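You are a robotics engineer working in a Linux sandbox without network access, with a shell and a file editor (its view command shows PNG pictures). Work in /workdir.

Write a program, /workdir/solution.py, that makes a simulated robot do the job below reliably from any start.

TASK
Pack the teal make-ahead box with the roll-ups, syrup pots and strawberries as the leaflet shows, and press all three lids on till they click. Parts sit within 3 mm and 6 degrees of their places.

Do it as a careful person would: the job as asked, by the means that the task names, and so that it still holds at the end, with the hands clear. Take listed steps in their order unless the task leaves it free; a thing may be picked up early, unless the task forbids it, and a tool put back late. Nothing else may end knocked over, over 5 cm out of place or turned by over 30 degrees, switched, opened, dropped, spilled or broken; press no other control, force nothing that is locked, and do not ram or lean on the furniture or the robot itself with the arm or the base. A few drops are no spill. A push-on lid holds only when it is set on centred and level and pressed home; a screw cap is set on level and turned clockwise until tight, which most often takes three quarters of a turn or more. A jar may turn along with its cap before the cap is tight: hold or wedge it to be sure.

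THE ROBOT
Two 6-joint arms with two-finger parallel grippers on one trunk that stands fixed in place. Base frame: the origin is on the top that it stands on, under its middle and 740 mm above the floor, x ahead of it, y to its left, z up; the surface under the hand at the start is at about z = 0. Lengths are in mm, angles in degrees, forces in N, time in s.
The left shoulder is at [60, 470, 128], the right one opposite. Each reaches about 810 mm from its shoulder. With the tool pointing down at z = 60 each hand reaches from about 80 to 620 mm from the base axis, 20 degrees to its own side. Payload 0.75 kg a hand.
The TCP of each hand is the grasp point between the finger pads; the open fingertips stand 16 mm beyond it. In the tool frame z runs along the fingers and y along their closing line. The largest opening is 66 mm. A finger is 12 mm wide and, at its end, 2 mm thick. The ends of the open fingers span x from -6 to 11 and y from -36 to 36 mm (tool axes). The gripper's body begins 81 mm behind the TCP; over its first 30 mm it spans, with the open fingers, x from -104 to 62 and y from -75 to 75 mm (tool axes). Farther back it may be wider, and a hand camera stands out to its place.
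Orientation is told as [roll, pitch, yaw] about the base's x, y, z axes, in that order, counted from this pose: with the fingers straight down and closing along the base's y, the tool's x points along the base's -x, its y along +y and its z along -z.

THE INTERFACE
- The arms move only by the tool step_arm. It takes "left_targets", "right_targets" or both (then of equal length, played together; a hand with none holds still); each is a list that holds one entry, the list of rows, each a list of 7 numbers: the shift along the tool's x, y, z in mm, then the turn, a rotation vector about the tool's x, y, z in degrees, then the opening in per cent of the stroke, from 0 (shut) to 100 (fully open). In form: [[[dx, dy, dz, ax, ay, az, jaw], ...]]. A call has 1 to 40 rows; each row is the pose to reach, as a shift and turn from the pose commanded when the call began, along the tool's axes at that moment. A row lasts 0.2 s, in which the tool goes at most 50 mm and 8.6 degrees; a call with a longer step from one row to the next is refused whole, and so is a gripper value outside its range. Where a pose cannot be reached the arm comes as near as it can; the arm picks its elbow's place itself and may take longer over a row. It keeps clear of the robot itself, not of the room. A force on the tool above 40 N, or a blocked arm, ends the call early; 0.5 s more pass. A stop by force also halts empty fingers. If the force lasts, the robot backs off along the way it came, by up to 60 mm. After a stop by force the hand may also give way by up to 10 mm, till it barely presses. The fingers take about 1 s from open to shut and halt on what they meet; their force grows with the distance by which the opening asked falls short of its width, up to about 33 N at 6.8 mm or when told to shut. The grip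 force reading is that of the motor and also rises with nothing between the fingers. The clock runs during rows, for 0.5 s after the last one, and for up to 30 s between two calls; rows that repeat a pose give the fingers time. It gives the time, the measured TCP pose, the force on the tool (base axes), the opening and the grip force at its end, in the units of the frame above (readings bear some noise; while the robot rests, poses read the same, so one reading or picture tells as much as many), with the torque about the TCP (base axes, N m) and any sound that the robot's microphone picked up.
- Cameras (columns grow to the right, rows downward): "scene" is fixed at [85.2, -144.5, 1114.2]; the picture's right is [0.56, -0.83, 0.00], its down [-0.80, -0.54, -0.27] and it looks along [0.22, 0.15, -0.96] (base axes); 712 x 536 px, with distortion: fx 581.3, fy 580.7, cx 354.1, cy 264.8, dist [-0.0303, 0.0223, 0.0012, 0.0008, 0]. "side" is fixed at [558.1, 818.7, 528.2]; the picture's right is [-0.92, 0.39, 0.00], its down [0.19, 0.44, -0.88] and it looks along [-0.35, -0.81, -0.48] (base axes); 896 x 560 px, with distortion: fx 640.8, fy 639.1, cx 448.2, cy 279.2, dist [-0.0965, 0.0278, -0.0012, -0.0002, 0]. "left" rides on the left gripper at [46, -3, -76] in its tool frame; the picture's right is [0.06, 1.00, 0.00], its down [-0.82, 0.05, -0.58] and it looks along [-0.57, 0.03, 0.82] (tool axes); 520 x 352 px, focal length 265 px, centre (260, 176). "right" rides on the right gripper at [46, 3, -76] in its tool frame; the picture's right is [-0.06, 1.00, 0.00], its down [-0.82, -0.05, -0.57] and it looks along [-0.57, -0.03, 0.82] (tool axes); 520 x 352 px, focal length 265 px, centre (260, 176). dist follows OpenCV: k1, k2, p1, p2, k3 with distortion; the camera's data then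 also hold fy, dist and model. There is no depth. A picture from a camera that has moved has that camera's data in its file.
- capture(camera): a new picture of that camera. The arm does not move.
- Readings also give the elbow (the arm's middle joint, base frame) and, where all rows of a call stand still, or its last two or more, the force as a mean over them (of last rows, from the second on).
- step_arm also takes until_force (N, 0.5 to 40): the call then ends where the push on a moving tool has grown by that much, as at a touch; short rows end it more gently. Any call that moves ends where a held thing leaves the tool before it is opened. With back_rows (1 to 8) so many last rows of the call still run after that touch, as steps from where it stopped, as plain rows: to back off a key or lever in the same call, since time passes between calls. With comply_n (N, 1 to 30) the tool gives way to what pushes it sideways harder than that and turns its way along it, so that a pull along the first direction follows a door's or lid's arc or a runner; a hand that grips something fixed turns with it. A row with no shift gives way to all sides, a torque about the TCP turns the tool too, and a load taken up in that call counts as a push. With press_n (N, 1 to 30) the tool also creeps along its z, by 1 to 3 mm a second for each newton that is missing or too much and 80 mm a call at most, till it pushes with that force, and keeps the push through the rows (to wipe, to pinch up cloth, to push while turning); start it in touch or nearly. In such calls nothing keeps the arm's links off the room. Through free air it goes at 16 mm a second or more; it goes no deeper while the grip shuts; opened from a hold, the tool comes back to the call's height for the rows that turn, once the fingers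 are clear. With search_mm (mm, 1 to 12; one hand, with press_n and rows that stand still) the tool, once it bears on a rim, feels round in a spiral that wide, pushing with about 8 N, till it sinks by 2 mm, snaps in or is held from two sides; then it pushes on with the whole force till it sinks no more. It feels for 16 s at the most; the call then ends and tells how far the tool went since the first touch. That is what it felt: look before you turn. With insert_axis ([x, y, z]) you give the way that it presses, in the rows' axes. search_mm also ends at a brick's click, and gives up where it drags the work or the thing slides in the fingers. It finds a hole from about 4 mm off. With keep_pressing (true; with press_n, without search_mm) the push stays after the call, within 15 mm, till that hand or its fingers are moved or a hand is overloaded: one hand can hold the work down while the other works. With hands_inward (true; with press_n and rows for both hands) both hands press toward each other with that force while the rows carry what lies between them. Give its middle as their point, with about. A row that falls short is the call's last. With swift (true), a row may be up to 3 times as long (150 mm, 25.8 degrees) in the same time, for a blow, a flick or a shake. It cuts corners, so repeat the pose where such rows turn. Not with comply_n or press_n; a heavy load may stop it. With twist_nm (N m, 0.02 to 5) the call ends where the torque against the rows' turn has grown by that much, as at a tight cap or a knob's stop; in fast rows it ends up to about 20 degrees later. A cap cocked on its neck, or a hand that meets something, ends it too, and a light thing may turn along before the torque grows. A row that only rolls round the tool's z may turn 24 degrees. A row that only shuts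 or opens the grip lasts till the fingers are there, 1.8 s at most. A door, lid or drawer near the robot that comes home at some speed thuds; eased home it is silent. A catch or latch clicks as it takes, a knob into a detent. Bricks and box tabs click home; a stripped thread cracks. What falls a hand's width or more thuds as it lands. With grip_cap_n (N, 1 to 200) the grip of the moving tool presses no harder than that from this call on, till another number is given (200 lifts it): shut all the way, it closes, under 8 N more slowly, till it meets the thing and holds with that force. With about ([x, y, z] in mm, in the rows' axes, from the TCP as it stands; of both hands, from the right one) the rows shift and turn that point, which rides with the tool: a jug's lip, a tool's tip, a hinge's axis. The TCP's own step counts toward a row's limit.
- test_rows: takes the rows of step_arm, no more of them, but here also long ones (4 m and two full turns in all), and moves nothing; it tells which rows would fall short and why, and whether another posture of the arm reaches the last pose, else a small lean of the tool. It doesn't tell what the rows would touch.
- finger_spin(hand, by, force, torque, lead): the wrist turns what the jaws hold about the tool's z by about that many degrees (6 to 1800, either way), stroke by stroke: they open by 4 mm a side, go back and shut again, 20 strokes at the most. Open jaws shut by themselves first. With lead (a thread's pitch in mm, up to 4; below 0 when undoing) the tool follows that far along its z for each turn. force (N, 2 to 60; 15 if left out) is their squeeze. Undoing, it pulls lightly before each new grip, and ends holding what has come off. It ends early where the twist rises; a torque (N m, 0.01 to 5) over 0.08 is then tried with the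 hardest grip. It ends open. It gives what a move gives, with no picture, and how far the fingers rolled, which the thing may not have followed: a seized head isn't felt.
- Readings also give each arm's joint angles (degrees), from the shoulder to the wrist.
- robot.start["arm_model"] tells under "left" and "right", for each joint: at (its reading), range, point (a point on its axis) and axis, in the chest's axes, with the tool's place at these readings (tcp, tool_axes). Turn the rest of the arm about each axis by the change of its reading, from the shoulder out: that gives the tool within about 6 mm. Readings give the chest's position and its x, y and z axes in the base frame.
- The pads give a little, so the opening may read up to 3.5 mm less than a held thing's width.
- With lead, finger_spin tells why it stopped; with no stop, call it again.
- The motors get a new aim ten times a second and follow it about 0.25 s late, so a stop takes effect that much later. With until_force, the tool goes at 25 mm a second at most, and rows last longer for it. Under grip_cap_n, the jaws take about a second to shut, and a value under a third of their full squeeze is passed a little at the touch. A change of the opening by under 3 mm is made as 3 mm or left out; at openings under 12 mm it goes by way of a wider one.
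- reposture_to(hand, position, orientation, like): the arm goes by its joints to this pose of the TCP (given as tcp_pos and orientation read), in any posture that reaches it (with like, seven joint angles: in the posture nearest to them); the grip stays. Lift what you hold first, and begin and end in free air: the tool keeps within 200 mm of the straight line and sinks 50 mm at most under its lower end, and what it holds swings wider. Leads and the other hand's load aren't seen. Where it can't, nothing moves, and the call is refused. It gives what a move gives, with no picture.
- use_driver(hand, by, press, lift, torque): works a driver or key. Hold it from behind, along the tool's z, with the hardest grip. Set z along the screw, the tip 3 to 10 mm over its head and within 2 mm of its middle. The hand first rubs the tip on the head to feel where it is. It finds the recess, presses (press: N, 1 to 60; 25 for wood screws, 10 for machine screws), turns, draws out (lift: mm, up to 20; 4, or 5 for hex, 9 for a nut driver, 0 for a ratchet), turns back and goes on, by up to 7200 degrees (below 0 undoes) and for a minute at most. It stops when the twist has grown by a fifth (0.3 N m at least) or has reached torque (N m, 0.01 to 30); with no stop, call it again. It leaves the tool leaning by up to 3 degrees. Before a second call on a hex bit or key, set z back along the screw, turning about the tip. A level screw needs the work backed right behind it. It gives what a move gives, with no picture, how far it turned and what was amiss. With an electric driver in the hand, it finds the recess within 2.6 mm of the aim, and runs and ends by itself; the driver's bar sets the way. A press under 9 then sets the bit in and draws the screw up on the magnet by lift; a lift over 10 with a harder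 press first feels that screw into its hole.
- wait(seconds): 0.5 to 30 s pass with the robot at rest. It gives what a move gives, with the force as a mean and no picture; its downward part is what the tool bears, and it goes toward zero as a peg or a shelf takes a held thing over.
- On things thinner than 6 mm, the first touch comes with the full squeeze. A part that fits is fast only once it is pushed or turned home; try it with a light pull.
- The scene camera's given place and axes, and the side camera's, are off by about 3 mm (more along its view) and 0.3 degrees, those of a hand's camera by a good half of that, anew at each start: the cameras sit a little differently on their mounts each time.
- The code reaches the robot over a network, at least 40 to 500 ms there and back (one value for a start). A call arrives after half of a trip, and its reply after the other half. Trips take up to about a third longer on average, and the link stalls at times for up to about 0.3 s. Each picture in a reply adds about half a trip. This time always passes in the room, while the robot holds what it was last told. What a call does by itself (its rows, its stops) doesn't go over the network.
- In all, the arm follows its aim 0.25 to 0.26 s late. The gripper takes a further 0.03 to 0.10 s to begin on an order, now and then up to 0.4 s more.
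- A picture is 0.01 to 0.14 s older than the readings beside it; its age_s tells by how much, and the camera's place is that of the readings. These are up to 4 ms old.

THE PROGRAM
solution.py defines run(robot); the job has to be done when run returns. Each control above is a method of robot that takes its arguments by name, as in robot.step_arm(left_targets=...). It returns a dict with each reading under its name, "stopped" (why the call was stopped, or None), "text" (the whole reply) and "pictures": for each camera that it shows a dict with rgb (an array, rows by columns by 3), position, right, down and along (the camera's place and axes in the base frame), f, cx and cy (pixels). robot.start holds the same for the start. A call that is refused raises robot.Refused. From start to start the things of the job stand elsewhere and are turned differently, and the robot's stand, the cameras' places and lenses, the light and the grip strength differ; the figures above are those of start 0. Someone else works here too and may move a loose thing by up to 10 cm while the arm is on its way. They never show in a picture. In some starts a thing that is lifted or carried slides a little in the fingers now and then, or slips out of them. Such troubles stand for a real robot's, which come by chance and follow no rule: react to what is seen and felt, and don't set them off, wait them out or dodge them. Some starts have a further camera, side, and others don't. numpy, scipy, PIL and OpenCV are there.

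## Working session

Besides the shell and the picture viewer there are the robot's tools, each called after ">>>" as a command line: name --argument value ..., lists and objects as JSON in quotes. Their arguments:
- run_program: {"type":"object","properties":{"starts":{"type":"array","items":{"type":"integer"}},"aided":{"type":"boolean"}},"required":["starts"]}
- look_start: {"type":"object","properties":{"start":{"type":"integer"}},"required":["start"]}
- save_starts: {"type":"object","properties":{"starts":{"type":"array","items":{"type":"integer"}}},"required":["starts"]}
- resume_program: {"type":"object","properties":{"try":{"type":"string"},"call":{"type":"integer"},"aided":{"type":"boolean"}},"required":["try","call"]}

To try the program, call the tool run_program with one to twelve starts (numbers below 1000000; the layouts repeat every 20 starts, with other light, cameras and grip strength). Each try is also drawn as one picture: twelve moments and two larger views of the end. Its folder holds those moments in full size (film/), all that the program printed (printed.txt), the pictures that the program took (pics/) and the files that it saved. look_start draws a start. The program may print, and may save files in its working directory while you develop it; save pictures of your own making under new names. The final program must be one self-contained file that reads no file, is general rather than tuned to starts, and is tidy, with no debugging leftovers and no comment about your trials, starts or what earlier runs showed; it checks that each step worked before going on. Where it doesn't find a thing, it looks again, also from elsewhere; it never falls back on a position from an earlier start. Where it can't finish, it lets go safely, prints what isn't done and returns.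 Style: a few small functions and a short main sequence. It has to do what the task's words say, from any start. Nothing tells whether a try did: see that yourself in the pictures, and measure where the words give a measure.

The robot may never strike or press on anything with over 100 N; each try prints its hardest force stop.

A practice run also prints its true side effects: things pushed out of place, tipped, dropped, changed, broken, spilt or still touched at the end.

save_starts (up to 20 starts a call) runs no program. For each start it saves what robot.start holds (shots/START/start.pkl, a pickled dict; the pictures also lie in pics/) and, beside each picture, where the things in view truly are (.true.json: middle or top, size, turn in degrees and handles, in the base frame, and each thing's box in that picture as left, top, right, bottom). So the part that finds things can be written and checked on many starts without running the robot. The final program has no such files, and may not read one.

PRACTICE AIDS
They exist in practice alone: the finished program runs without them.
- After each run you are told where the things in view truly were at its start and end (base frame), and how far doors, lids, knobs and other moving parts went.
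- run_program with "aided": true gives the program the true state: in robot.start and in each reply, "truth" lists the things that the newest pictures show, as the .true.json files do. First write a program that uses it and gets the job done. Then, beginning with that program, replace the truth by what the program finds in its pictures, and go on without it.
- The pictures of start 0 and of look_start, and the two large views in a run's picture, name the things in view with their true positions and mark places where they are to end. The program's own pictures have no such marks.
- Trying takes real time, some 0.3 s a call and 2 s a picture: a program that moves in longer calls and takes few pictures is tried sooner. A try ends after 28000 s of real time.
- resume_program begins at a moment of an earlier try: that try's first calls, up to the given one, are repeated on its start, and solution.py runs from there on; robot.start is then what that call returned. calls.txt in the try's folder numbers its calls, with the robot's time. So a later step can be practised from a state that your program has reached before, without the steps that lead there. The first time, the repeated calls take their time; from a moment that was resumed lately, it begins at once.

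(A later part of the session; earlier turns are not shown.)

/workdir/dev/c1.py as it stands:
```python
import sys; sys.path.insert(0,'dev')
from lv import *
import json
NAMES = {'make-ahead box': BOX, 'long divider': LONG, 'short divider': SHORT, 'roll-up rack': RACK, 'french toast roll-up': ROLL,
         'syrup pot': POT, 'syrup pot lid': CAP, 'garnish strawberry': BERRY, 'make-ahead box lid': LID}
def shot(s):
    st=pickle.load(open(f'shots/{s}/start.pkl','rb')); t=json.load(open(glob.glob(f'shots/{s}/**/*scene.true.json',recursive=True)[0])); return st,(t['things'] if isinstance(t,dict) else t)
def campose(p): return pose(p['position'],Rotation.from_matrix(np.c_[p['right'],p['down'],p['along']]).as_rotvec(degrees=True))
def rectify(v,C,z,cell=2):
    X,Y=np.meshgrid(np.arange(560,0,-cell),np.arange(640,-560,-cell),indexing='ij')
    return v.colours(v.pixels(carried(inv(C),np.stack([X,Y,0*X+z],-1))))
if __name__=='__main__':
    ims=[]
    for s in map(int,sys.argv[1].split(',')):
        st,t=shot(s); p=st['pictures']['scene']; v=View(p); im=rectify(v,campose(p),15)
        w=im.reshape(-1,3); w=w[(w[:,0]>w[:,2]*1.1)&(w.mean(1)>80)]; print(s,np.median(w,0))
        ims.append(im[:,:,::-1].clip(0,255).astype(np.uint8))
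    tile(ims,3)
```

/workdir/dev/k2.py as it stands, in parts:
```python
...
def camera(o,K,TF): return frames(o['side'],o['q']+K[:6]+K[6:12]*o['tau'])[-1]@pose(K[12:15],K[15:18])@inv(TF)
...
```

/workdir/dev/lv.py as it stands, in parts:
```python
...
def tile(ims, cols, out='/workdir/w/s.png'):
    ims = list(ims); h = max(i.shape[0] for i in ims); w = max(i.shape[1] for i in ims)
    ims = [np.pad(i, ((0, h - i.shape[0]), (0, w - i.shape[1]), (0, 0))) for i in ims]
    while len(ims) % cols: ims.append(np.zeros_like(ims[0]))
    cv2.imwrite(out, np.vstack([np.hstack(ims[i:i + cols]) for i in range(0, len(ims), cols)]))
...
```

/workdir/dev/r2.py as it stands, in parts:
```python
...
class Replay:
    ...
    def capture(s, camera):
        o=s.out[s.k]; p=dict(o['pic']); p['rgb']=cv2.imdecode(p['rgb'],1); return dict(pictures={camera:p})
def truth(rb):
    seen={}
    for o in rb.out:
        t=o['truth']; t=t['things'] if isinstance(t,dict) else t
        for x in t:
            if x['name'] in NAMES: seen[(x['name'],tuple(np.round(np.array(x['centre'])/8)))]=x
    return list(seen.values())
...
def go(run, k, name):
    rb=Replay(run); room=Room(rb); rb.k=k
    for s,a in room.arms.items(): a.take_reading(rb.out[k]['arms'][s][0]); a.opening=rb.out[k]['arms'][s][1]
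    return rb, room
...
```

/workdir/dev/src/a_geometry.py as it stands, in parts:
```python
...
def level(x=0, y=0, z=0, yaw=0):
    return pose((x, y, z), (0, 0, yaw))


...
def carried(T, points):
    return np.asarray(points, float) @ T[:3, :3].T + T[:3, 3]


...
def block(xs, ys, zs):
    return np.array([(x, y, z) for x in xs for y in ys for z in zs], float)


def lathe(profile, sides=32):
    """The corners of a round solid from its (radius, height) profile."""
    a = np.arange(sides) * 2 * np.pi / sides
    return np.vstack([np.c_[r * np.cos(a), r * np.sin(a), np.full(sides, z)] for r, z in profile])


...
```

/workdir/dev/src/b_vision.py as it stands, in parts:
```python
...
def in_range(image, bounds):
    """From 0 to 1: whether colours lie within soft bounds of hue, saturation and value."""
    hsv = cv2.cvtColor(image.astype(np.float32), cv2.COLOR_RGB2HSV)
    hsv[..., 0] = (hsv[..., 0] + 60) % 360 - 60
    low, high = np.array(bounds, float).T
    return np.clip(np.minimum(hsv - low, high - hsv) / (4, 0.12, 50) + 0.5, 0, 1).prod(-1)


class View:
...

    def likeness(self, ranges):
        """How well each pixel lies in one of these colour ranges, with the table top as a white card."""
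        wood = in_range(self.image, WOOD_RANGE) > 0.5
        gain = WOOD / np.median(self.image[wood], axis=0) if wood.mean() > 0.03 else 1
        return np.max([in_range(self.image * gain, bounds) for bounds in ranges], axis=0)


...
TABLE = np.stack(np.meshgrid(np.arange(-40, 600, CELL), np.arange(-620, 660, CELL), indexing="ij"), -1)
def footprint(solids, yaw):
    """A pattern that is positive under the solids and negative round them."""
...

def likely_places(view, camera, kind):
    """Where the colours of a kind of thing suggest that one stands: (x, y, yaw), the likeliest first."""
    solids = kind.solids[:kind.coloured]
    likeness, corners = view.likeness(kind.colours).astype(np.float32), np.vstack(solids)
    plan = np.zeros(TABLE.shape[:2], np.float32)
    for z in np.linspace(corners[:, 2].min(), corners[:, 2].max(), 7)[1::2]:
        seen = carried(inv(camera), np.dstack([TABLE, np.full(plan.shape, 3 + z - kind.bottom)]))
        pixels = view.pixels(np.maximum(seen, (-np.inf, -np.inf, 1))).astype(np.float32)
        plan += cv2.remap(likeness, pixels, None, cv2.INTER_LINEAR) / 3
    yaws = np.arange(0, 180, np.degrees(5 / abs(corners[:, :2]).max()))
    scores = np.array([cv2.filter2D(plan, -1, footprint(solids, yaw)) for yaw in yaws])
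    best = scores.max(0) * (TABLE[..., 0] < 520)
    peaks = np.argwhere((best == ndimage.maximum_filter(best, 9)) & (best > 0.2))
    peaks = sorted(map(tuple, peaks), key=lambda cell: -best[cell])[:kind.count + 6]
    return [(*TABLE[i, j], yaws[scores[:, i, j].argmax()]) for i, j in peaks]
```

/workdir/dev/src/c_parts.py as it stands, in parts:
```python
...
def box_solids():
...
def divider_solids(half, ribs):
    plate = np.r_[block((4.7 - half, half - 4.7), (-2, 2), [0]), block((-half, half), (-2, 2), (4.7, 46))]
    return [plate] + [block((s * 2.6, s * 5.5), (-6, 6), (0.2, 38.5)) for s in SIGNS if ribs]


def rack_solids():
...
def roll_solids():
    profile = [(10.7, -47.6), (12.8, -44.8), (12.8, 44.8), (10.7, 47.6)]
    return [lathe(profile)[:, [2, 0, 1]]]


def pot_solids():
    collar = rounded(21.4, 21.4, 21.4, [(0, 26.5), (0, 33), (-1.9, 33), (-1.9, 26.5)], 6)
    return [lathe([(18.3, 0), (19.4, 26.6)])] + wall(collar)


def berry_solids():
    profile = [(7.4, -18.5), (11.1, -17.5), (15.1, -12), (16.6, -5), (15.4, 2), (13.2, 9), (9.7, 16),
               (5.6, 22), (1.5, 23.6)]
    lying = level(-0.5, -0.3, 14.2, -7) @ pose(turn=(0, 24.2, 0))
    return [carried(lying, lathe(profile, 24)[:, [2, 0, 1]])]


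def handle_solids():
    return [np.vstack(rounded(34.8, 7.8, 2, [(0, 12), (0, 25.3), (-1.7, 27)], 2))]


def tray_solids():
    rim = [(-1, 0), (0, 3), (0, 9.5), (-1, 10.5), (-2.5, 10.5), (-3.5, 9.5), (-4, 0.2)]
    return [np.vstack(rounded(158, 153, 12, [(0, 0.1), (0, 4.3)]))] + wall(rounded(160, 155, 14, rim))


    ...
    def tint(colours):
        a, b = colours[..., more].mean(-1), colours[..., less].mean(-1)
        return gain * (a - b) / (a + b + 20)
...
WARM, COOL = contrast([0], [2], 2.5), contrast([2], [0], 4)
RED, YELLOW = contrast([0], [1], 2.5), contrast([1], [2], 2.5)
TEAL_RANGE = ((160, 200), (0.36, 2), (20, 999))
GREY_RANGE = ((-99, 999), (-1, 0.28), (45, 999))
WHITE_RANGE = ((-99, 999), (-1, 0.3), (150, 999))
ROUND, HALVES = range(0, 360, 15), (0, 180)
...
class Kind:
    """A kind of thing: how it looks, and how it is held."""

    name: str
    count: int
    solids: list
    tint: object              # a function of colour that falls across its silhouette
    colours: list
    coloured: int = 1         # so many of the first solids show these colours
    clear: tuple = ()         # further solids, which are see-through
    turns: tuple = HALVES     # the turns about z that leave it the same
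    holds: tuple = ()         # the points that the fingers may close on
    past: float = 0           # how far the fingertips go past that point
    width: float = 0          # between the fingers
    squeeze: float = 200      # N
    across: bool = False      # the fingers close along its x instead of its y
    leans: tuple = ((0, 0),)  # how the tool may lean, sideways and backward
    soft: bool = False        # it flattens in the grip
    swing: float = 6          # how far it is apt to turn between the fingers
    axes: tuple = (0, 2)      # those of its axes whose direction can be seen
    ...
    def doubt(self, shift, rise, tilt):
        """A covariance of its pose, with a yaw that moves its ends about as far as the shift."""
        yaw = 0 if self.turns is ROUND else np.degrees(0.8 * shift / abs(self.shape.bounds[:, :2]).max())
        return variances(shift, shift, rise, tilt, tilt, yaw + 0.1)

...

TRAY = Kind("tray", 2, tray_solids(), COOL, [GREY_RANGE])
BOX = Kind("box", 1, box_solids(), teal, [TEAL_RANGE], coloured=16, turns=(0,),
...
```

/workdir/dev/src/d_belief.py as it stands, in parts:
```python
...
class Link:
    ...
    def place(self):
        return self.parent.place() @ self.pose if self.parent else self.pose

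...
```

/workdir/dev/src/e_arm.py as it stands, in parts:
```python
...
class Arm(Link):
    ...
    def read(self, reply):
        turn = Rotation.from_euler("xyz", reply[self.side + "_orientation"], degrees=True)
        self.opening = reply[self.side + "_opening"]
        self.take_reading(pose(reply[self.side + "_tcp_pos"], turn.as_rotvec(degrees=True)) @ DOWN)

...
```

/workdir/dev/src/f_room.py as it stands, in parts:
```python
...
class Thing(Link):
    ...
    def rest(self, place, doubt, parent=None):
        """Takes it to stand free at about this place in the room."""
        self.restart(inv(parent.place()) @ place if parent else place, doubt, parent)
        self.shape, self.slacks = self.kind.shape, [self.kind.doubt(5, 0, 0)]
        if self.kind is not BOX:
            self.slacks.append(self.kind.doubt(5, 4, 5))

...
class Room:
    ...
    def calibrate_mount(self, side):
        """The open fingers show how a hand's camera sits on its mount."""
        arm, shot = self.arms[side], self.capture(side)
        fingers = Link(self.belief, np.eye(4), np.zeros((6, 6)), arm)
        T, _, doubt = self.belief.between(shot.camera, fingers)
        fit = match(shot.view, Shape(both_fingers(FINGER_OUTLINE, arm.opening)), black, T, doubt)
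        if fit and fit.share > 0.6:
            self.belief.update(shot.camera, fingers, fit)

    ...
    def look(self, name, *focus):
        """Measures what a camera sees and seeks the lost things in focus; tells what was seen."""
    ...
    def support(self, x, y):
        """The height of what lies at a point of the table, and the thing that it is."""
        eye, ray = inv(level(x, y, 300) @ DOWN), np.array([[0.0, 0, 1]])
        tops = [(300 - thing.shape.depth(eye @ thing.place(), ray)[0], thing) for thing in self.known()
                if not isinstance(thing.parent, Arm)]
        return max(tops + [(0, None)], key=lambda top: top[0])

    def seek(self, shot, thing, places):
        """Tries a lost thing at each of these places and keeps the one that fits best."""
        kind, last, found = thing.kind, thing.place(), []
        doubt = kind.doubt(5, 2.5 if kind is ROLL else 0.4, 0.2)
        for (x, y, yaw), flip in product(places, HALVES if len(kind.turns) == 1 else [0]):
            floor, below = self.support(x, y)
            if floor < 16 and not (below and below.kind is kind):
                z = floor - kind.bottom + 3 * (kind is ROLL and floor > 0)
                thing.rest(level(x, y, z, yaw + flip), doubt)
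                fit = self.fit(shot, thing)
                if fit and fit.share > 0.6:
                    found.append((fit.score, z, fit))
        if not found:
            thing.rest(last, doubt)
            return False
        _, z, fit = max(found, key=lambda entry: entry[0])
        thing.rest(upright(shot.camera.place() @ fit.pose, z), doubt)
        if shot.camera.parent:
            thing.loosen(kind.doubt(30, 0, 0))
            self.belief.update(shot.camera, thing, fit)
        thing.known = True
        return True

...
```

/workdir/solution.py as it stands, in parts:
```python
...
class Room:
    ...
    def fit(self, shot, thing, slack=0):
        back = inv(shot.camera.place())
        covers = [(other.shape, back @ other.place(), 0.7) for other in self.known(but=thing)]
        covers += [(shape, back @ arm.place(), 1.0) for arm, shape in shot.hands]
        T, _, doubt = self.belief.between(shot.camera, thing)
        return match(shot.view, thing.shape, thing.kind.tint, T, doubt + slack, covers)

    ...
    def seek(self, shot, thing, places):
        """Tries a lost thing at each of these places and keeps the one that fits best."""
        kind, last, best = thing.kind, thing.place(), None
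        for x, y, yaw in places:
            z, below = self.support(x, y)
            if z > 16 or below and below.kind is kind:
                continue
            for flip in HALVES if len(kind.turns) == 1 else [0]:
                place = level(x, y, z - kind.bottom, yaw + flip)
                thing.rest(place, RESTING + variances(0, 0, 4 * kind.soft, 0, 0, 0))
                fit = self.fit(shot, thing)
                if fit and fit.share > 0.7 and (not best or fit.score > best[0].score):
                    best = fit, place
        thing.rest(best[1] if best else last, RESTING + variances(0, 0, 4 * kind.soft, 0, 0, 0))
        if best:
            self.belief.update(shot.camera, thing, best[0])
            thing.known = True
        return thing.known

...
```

```bash
cd /workdir; cat > dev/r4.py <<'E'
import sys, time; sys.path.insert(0,'dev')
from r2 import *
kinds=[KIND[n] for n in sys.argv[1].split(',')]; k=int(sys.argv[2]) if len(sys.argv)>2 else 0
ims=[]
for f in sorted(glob.glob('runs/01[14-9]_*/survey.pkl')):
    run=f.split('/')[1]; rb,room=go(run,k,'scene'); tr=truth(rb); shot=room.capture(rb.out[k]['name'])
    room.look(rb.out[k]['name'],*[t for t in room.things if t.kind is TRAY])
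    for kind in kinds:
        t=[t for t in room.things if t.kind is kind][0]; line=[]; t.known=False
        for x,y,yaw in likely_places(shot.view,shot.camera.place(),kind):
            c=min(norm(np.array(q['centre'][:2])-(x,y)) for q in tr if NAMES[q['name']] is kind); sh=[]
            for flip in (0,180) if len(kind.turns)==1 else [0]:
                t.rest(level(x,y,room.support(x,y)[0]-kind.bottom,yaw+flip),kind.doubt(5,.4,.2)); ft=room.fit(shot,t); sh.append('-' if ft is None else f'{ft.share:.2f}/{ft.score:.2f}')
            line.append(('*' if c<25 else '')+f'({x:.0f},{y:.0f},{yaw:.0f}) '+' '.join(sh))
        print(run,kind.name,' '.join(line))
        lk=shot.view.likeness(kind.colours); ims.append(np.hstack([cv2.resize(shot.view.image.clip(0,255).astype(np.uint8)[:,:,::-1],None,fx=.6,fy=.6),cv2.resize(np.dstack([lk*255]*3).astype(np.uint8),None,fx=.6,fy=.6)]))
tile(ims[:8],2)
E
python3 dev/r4.py "strawberry,long divider,tray"; python3 dev/r4.py "syrup pot"
```

```text
011_start0 strawberry *(252,185,79) 0.54/0.54 0.97/0.97 *(252,260,79) 0.62/0.62 0.98/0.98
011_start0 long divider *(288,-262,91) 0.90/0.88 (245,-238,91) 0.40/0.43 (245,-235,91) 0.46/0.47 (245,-232,91) 0.47/0.48 (245,-230,91) 0.39/0.42 (245,-228,91) 0.48/0.49 (245,-225,91) 0.47/0.48
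011_start0 tray *(365,-315,91) - (362,-280,0) 0.25/0.25 (362,-352,0) 0.32/0.32 (432,-315,91) 0.04/0.04 *(365,298,91) 1.00/0.96 (395,-315,91) 0.17/0.17 (438,-280,0) 0.12/0.15 (478,-315,91) 0.29/0.28
011_start1 strawberry *(252,188,53) 0.59/0.59 0.54/0.54 *(252,262,53) 0.60/0.60 0.52/0.52
011_start1 long divider *(130,-268,52) 0.90/0.89 (248,-240,91) 0.45/0.45 (248,-238,91) 0.44/0.44 (248,-235,91) 0.44/0.44 (248,-232,91) 0.44/0.44 (248,-230,91) 0.44/0.44 (248,-228,91) 0.35/0.38
011_start1 tray *(368,-318,91) - (365,-280,0) 0.64/0.59 (365,-358,0) 0.47/0.47 *(368,295,91) 0.97/0.94 (398,-318,91) 0.27/0.27 *(365,272,0) 0.74/0.75 (332,295,91) 0.44/0.41 (365,250,178) 0.47/0.49
014_start23 strawberry *(248,188,53) 0.66/0.66 0.55/0.55 *(248,262,53) 0.67/0.67 0.47/0.47
014_start23 long divider (-12,45,178) 0.14/0.15 (-40,48,0) 0.19/0.19 (-38,48,0) 0.20/0.20 (245,-238,91) 0.48/0.47 (245,-235,91) 0.40/0.42 (245,-232,91) 0.47/0.46 (245,-230,91) 0.47/0.46
014_start23 tray *(362,-312,91) 0.96/0.95 (360,-275,0) 0.46/0.48 (360,-352,0) 0.52/0.54 *(362,298,91) 1.00/1.00 (392,-312,91) 0.40/0.43 (430,-315,89) 0.33/0.34 (475,-312,91) 0.42/0.45 *(360,272,178) 0.29/0.33
014_start24 strawberry *(250,182,79) 0.57/0.57 0.97/0.97 *(248,255,92) 0.58/0.58 0.97/0.97
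014_start24 long divider *(285,-265,91) 0.86/0.87 (402,-202,0) 0.20/0.31 (242,-220,91) 0.47/0.48 (242,-238,91) 0.41/0.44 (242,-235,91) 0.42/0.44 (242,-232,91) 0.41/0.44 (210,222,91) 0.27/0.34
014_start24 tray *(360,-310,0) 0.68/0.68 (360,-285,0) 0.31/0.35 (365,-345,4) 0.97/0.97 (412,-335,82) 0.17/0.17 (425,-310,0) 0.47/0.45 *(362,292,91) 0.94/0.94 (475,-290,0) 0.13/0.18 (410,-372,51) 0.06/0.06
014_start25 strawberry *(252,185,79) 0.56/0.56 0.99/0.99 *(252,260,79) 0.61/0.61 0.95/0.95
014_start25 long divider *(292,-262,91) 0.92/0.89 (165,502,87) 0.21/0.18 (252,-215,91) 0.50/0.49 (162,458,87) 0.17/0.16 (288,92,175) 0.37/0.32 (170,555,84) 0.11/0.11 (305,90,175) 0.39/0.33
014_start25 tray *(370,-315,91) 1.00/0.97 (368,-278,0) 0.51/0.52 (368,-355,0) 0.53/0.54 (400,-315,91) 0.48/0.47 (435,-315,91) 0.36/0.37 *(368,272,0) 0.68/0.72 (482,-315,91) 0.47/0.49 *(368,298,91) 0.93/0.94
014_start26 strawberry *(242,185,79) 0.72/0.72 1.00/1.00 *(238,260,79) 0.71/0.71 0.99/0.99
014_start26 long divider *(112,-262,110) 0.85/0.84 (245,-212,91) 0.48/0.49 (245,-232,91) 0.47/0.48 (245,-230,91) 0.40/0.43 (245,-228,91) 0.40/0.43 (370,-200,0) 0.32/0.32 (372,-200,0) 0.33/0.33
014_start26 tray *(365,-310,91) 0.99/0.99 (362,-275,0) 0.26/0.29 *(388,-310,91) 0.03/0.10 *(350,302,94) 1.00/1.00 (352,268,4) 0.51/0.51 (318,300,94) 0.49/0.49 (362,-205,0) 0.20/0.21 (355,200,4) 0.42/0.41
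014_start28 strawberry *(252,185,79) 0.69/0.69 0.99/0.99 *(252,260,105) 0.72/0.72 0.94/0.94
014_start28 long divider *(285,-260,91) 0.85/0.76 (215,220,91) 0.31/0.32 (212,345,91) 0.23/0.24 (410,-202,0) 0.42/0.41 (245,-215,91) 0.48/0.48 (245,-238,91) 0.43/0.45 (245,-235,91) 0.41/0.43
014_start28 tray *(368,-315,91) 0.97/0.97 (365,-280,0) 0.46/0.46 (398,-315,91) 0.40/0.40 (432,-315,89) 0.40/0.39 *(365,298,91) 0.93/0.93 *(365,275,0) 0.55/0.58 (368,198,0) 0.20/0.20 (328,295,89) 0.35/0.35
014_start30 strawberry *(252,240,79) 0.63/0.63 0.97/0.97 *(252,315,79) 0.57/0.57 0.99/0.99
014_start30 long divider *(288,-212,91) 0.91/0.89 (245,-185,91) 0.50/0.51 (245,-182,91) 0.44/0.46 (245,-180,91) 0.42/0.44 (245,-178,91) 0.43/0.45 (245,-175,91) 0.43/0.45 (245,-172,91) 0.50/0.50
014_start30 tray *(365,-265,91) 0.86/0.83 (420,-265,91) 0.31/0.34 *(365,322,0) 0.55/0.54 *(368,350,91) 0.99/0.96 (330,350,89) 0.48/0.48 (268,-265,91) 0.23/0.26 (365,248,0) 0.44/0.41 (478,-265,91) 0.33/0.39
011_start0 syrup pot *(262,342,30) 0.75/0.78 *(262,418,44) 0.68/0.75 (430,398,0) 0.01/0.05 (368,395,148) 0.04/0.06 (20,172,0) 0.01/0.03 (435,305,133) 0.03/0.08 (392,315,133) 0.03/0.10 (-10,175,148) 0.02/0.03
011_start1 syrup pot *(265,340,162) 0.64/0.76 *(245,430,89) 0.56/0.69 (175,-220,177) 0.10/0.13 (90,-322,177) 0.16/0.16 (150,-250,177) 0.04/0.10 (112,-295,177) 0.04/0.10 (-40,625,59) 0.30/0.27 (-40,528,44) 0.03/0.08
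014_start23 syrup pot *(260,342,148) 0.67/0.77 *(240,440,162) 0.41/0.61 (470,595,44) - (468,628,177) - (495,615,0) 0.13/0.12 (-40,2,133) 0.12/0.15 (405,375,44) 0.03/0.08 (245,-198,44) 0.15/0.20
014_start24 syrup pot (225,212,103) 0.20/0.20 (225,288,103) 0.25/0.24 (-10,10,148) 0.38/0.35 (228,145,103) 0.12/0.22 (38,2,133) 0.09/0.10 (35,580,30) 0.26/0.23 (448,658,44) 0.20/0.26 (332,-218,177) 0.23/0.21
014_start25 syrup pot *(265,345,59) 0.74/0.78 *(268,420,74) 0.71/0.76 (110,588,15) 0.19/0.15 (-40,552,30) 0.02/0.06 (2,578,44) 0.16/0.13 (62,630,133) 0.05/0.09 (278,105,59) 0.18/0.21 (160,528,0) 0.02/0.06
014_start26 syrup pot *(265,342,15) 0.58/0.72 *(240,418,0) 0.66/0.76 (408,-208,30) 0.25/0.28 (338,-208,0) 0.26/0.22 (385,375,44) 0.01/0.08 (500,-135,133) 0.19/0.24
014_start28 syrup pot *(262,418,0) 0.43/0.59 (228,215,133) 0.06/0.13 (228,150,103) 0.05/0.20 (268,222,15) 0.11/0.17 (225,288,177) 0.06/0.15 (490,-215,0) 0.32/0.29 (338,-215,103) 0.33/0.30 (342,285,30) 0.12/0.14
014_start30 syrup pot *(262,398,133) 0.52/0.69 *(265,472,118) 0.60/0.73 (-40,545,30) 0.18/0.21 (-40,392,103) 0.16/0.17 (158,538,0) 0.05/0.08 (-40,658,74) 0.08/0.11 (108,585,133) 0.02/0.05 (315,658,59) -
```

View /workdir/w/s.png

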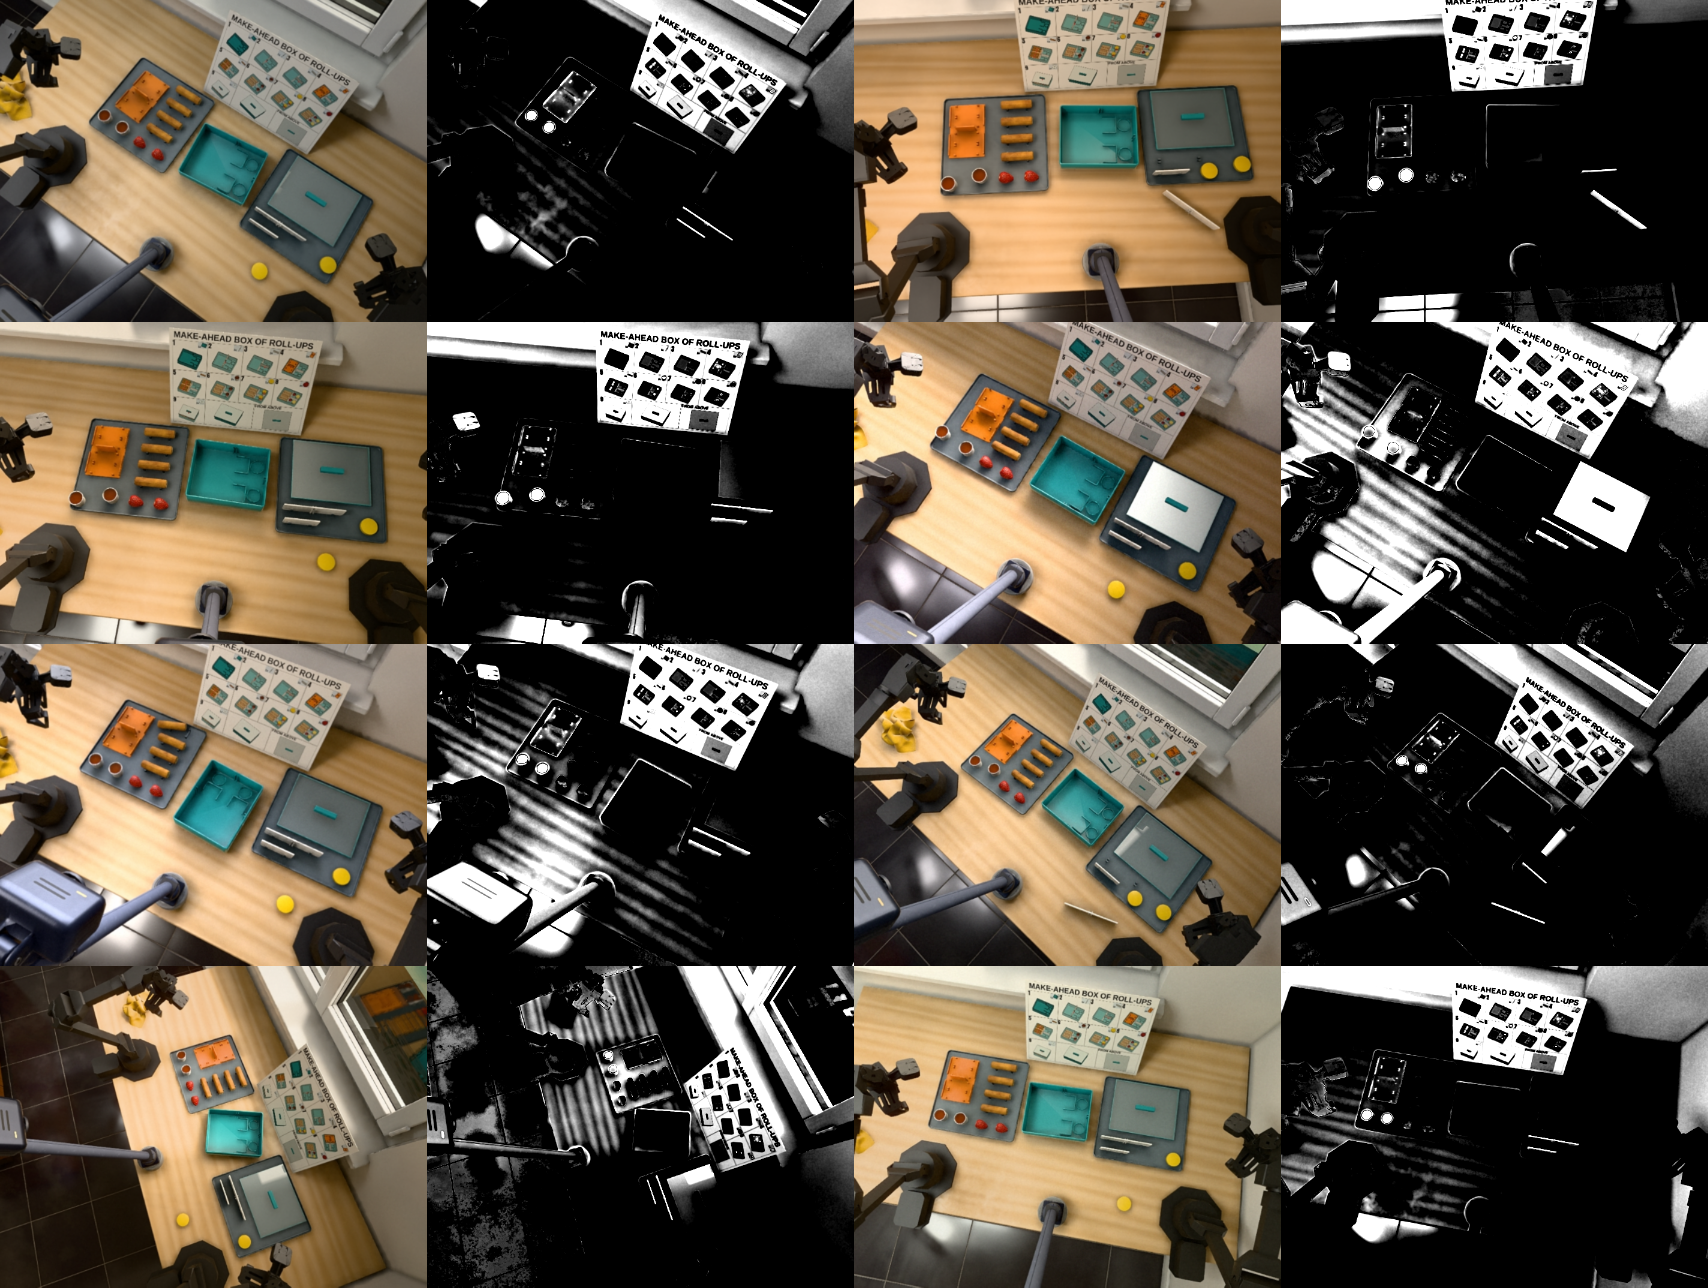

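```bash
cd /workdir; python3 - <<'E'
def sub(f, a, b):
    s=open(f).read(); assert s.count(a)==1, (f,a); open(f,'w').write(s.replace(a,b))
f='/workdir/dev/src/b_vision.py'
s=open(f).read(); a=s.index('def likely_places')
s=s[:a]+'''def likely_places(view, camera, kind):
    """Where a kind of thing stands out in its colour: (x, y, yaw), the likeliest first."""
    solids = kind.solids[:kind.coloured]
    corners = np.vstack(solids)
    layers = np.dstack([kind.tint(view.image), view.likeness(kind.colour)]).astype(np.float32)
    plan = np.zeros(TABLE.shape, np.float32)
    for z in np.linspace(corners[:, 2].min(), corners[:, 2].max(), 5)[2:] + 3 - kind.bottom:
        seen = carried(inv(camera), np.dstack([TABLE, np.full(TABLE.shape[:2], z)]))
        pixels = view.pixels(np.maximum(seen, (-np.inf, -np.inf, 1))).astype(np.float32)
        plan += cv2.remap(layers, pixels, None, cv2.INTER_LINEAR, borderMode=cv2.BORDER_REPLICATE) / 3
    plan[..., 1] *= view.holds(pixels) & (TABLE[..., 0] < 540)
    yaws = [0] if len(kind.turns) > 2 else np.arange(0, 180, np.degrees(5 / abs(corners[:, :2]).max()))
    patterns = [footprint(solids, yaw) for yaw in yaws]
    scores = np.array([cv2.filter2D(plan[..., 0], -1, pattern) * cv2.filter2D(plan[..., 1], -1, pattern.clip(0))
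                       for pattern in patterns])
    best = scores.max(0)
    peaks = np.argwhere((best == ndimage.maximum_filter(best, 13)) & (best > 0.04))
    peaks = sorted(map(tuple, peaks), key=lambda cell: -best[cell])[:kind.count + 6]
    return [(*TABLE[i, j], yaws[scores[:, i, j].argmax()] + twin) for i, j in peaks for twin in kind.twins]
'''
open(f,'w').write(s)
sub(f,'''    def likeness(self, ranges):
        """How well each pixel lies in one of these colour ranges, with the table top as a white card."""''','''    def likeness(self, bounds):
        """How well each pixel lies in a colour range, with the table top as a white card."""''')
sub(f,"np.max([in_range(self.image * gain, bounds) for bounds in ranges], axis=0)","in_range(self.image * gain, bounds)")
f='/workdir/dev/src/c_parts.py'
s=open(f).read(); a=s.index('TRAY = Kind')
s=s[:a]+'''TRAY = Kind("tray", 2, tray_solids(), COOL, ((-99, 999), (-1, 0.35), (35, 999)), twins=(0, 90))
BOX = Kind("box", 1, box_solids(), teal, TEAL_RANGE, coloured=16, turns=(0,), twins=HALVES,
           holds=[(-14, 91.5, 42), (-14, -91.5, 42)], past=12, width=3)
LID = Kind("box lid", 1, handle_solids(), teal, TEAL_RANGE,
           clear=[block((-118.5, 118.5), (-96.5, 96.5), (0, 12))],
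           holds=[(0, 0, 21)], past=4, width=15.6)
RACK = Kind("rack", 1, rack_solids(), WARM, ((17, 31), (0.5, 2), (90, 999)),
            holds=[(0, 0, 30)], past=10, width=3.6)
LONG = Kind("long divider", 1, divider_solids(88.5, True), white, WHITE_RANGE,
            holds=[(0, 0, 32)], past=6, width=12)
SHORT = Kind("short divider", 1, divider_solids(50, False), white, WHITE_RANGE,
             holds=[(0, 0, 37)], past=10, width=4)
ROLL = Kind("roll-up", 4, roll_solids(), WARM, ((27, 40), (0.56, 2), (40, 999)), axes=(0,),
            holds=[(0, 0, 0)], past=6, width=25.6, squeeze=4, soft=True,
            leans=[(lean, 0) for lean in (0, -9, 9, -14, 14)])
CAP = Kind("pot lid", 2, [lathe([(24, 0), (24, 9.4), (23.4, 10.4)])], YELLOW, ((39, 62), (0.52, 2), (60, 999)),
           turns=ROUND, axes=(2,), holds=[(0, 0, 6)], past=3.5, width=48, squeeze=8,
           leans=[(0, lean) for lean in (0, 12, 24)])
BERRY = Kind("strawberry", 2, berry_solids(), RED, ((-15, 12), (0.5, 2), (30, 999)),
             turns=(0,), twins=range(0, 360, 30), axes=(0,),
             holds=[(0, 0, 11)], past=4.5, width=43, squeeze=5, across=True, swing=0)
POT = Kind("syrup pot", 2, pot_solids(), syrupy, ((10, 29), (0.45, 2), (40, 210)), turns=ROUND, axes=(2,),
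           holds=[(0, 0, 29.5)], past=7, width=42, squeeze=8)
KINDS = [TRAY, BOX, LID, RACK, ROLL, CAP, BERRY, LONG, SHORT, POT]
'''
open(f,'w').write(s)
sub(f,'''GREY_RANGE = ((-99, 999), (-1, 0.28), (45, 999))
WHITE_RANGE = ((-99, 999), (-1, 0.3), (150, 999))''','''WHITE_RANGE = ((-99, 999), (-1, 0.36), (105, 999))''')
sub(f,'''    colours: list
    coloured: int = 1         # so many of the first solids show these colours
''','''    colour: tuple             # bounds of hue, saturation and value
    coloured: int = 1         # so many of the first solids show that colour
''')
sub(f,'''    holds: tuple''','''    twins: tuple = (0,)       # the turns at which it looks much alike
    holds: tuple''')
f='/workdir/dev/src/f_room.py'
sub(f,"for (x, y, yaw), flip in product(places, HALVES if len(kind.turns) == 1 else [0]):","for x, y, yaw in places:")
sub(f,"yaw + flip","yaw")
sub(f,"if fit and fit.share > 0.6:\n                    found","if fit and max(fit.share, fit.score) > 0.62:\n                    found")
f='/workdir/dev/r4.py'
sub(f,"(0,180) if len(kind.turns)==1 else [0]","[0]"); sub(f,"kind.colours","kind.colour")
E
python3 dev/r2.py;  python3 dev/r4.py "syrup pot,long divider,short divider" | cut -c1-200
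```

```text
011_start0 10.9s ['tray MISSING', 'strawberry ERR [-0. -0.] -5', 'strawberry ERR [-0. -0.] -5', 'syrup pot MISSING', 'syrup pot MISSING']
011_start1 9.9s ['tray MISSING', 'strawberry ERR [1. 0.] -4', 'strawberry ERR [1. 1.] -4', 'short divider ERR [-137.  -71.] -40', 'syrup pot MISSING', 'syrup pot MISSING']
014_start23 10.4s ['tray MISSING', 'syrup pot MISSING', 'syrup pot MISSING']
014_start24 11.3s ['tray MISSING', 'syrup pot ERR [-4. -8.] 0', 'syrup pot MISSING']
014_start25 10.1s ['tray MISSING', 'strawberry ERR [2. 1.] -5', 'strawberry ERR [2. 1.] -6', 'syrup pot MISSING', 'syrup pot MISSING']
014_start26 10.3s ['tray MISSING', 'box ERR [7. 9.] 0', 'strawberry ERR [-3.  2.] -8', 'syrup pot MISSING', 'syrup pot MISSING']
014_start28 10.4s ['tray MISSING', 'strawberry ERR [ 0. -1.] -10', 'strawberry ERR [ 0. -1.] -10', 'syrup pot MISSING', 'syrup pot MISSING']
014_start30 10.4s ['tray MISSING', 'syrup pot MISSING', 'syrup pot MISSING']
011_start0 syrup pot (402,315,0) 0.09/0.14 (362,372,0) 0.06/0.11 (412,360,0) 0.17/0.17 (375,395,0) 0.07/0.07 (350,322,0) 0.05/0.11 (318,322,0) 0.09/0.13 (458,312,0) 0.08/0.11 *(245,415,0) 0.09/0.10
011_start0 long divider *(282,-260,91) 0.89/0.88 (322,108,6) 0.44/0.38 (242,-215,91) 0.38/0.41 (440,30,97) 0.40/0.36 (405,-200,0) 0.19/0.30 (320,-285,91) 0.01/0.18 (528,100,91) 0.44/0.40
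011_start0 short divider *(242,-225,92) 0.97/0.96 (282,-295,92) 0.89/0.89 (282,-268,92) 0.83/0.85 (282,-222,92) 0.89/0.90 (320,108,6) 0.56/0.49 (395,-200,0) 0.28/0.33 (435,68,97) 0.40/0.38
011_start1 syrup pot (390,420,0) 0.17/0.16 (252,188,0) 0.22/0.31 (310,628,0) - (12,582,0) 0.08/0.10 (255,262,0) 0.24/0.28 (390,595,0) - (418,418,0) 0.09/0.10 (415,335,0) 0.04/0.06
011_start1 long divider (-30,658,91) 0.40/0.38 *(128,-268,52) 0.90/0.89 (242,-240,91) 0.50/0.50 (362,98,178) 0.50/0.50 (528,108,91) 0.47/0.43 (528,-128,91) 0.40/0.34 (-35,40,0) 0.26/0.28
011_start1 short divider (-30,650,92) 0.38/0.33 *(242,-222,92) 0.97/0.96 (105,-295,52) 0.90/0.89 (152,-238,52) 0.90/0.91 (408,95,178) 0.65/0.65 (370,98,178) 0.65/0.65 (330,100,178) 0.60/0.60
014_start23 syrup pot (248,188,0) 0.24/0.28 (248,262,0) 0.24/0.32
014_start23 long divider *(280,-258,91) 0.93/0.90 (400,-195,0) 0.05/0.20 (240,-210,91) 0.37/0.39 (360,-195,0) 0.06/0.19 (315,-278,91) 0.03/0.04 (520,108,91) 0.44/0.40 (522,-125,91) 0.43/0.37
014_start23 short divider *(240,-222,92) 0.98/0.96 (280,-295,92) 0.87/0.86 (-40,-8,0) 0.26/0.26 (282,-220,92) 0.83/0.85 (360,-195,0) 0.06/0.21 (442,-195,0) 0.09/0.24 (-40,12,0) 0.25/0.25
014_start24 syrup pot (405,-620,0) - (370,218,0) 0.05/0.09 (350,-570,0) 0.04/0.08 *(265,418,0) 0.54/0.59 *(258,318,0) 0.69/0.71
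014_start24 long divider (402,-202,0) 0.20/0.31 *(282,-262,91) 0.86/0.87 (315,-285,91) 0.03/0.20 (315,-340,91) 0.02/0.20 (402,-422,0) 0.45/0.38 (240,-215,91) 0.39/0.42 (490,-285,91) 0.51/0.44
014_start24 short divider *(240,-228,92) 0.96/0.96 (448,-202,0) 0.22/0.34 (362,-202,0) 0.18/0.31 (282,-300,92) 0.86/0.87 (315,-250,92) 0.05/0.21 (315,-278,92) 0.00/0.17 (282,-222,92) 0.85/0.87
014_start25 syrup pot (388,412,0) 0.24/0.22 (415,335,0) 0.07/0.09 (422,415,0) 0.10/0.12 (475,415,0) 0.10/0.17 (368,342,0) 0.04/0.11 (475,340,0) 0.03/0.10 (252,260,0) 0.28/0.27 *(248,415,0) 0.09/0.11
014_start25 long divider (302,88,175) 0.39/0.33 *(288,-260,91) 0.91/0.89 (248,-205,91) 0.41/0.41 (422,-25,84) 0.37/0.34 (298,138,0) 0.39/0.33 (320,-285,91) 0.04/0.06 (300,592,87) 0.01/0.02
014_start25 short divider *(248,-225,92) 0.96/0.96 (260,92,178) 0.41/0.36 (308,88,178) 0.41/0.36 (288,-220,92) 0.85/0.86 (288,-298,86) 0.77/0.79 (265,378,57) 0.22/0.22 (422,-30,86) 0.38/0.36
014_start26 syrup pot (-40,595,0) 0.05/0.08 (392,340,0) 0.04/0.08 (362,422,0) 0.17/0.19 (458,348,0) 0.09/0.12 (455,428,0) 0.14/0.17 (365,235,0) 0.11/0.16
014_start26 long divider *(112,-262,110) 0.85/0.84 (368,112,0) 0.44/0.41 (468,-15,91) 0.39/0.35 (242,-250,91) 0.42/0.44 (468,-65,91) 0.39/0.35 (400,-200,0) 0.39/0.39 (282,335,87) 0.22/0.22
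014_start26 short divider (112,-262,109) 0.92/0.91 *(242,-222,92) 0.94/0.95 (395,112,0) 0.51/0.49 (365,-200,0) 0.45/0.45 (468,45,92) 0.41/0.37 (468,-55,92) 0.39/0.37 (468,-102,92) 0.39/0.37
014_start28 syrup pot (255,185,0) 0.36/0.35 (-40,395,0) 0.11/0.11 (-20,545,0) 0.24/0.28
014_start28 long divider *(285,-260,91) 0.85/0.76 (478,-50,68) 0.41/0.37 (395,85,159) 0.42/0.37 (415,-202,0) 0.42/0.41 (332,112,155) 0.33/0.29 (242,-258,87) 0.42/0.46 (368,-202,0) 0.33/0.33
014_start28 short divider (285,-268,92) 0.91/0.84 *(245,-225,92) 0.95/0.92 (470,-68,69) 0.45/0.42 (452,-202,0) 0.47/0.46 (408,80,155) 0.40/0.36 (442,65,155) 0.39/0.35 (498,-248,92) 0.50/0.46
014_start30 syrup pot (430,438,0) 0.11/0.13 (432,415,0) 0.15/0.17 (420,470,0) 0.06/0.08 (340,410,0) 0.15/0.17 (388,470,0) 0.14/0.15 (252,315,0) 0.37/0.35 (340,440,0) 0.22/0.18 (475,400,0) 0.09/0.15
014_start30 long divider *(282,-210,91) 0.91/0.89 (335,168,3) 0.49/0.44 (242,-160,91) 0.40/0.43 (242,-185,91) 0.45/0.47 (445,65,94) 0.42/0.39 (240,528,91) 0.07/0.08 (215,590,84) 0.03/0.03
014_start30 short divider *(242,-172,92) 0.96/0.96 (282,-248,92) 0.89/0.89 (282,-205,92) 0.80/0.82 (282,-170,92) 0.86/0.88 (315,168,0) 0.63/0.57 (442,120,92) 0.40/0.39 (268,438,57) 0.16/0.19
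```

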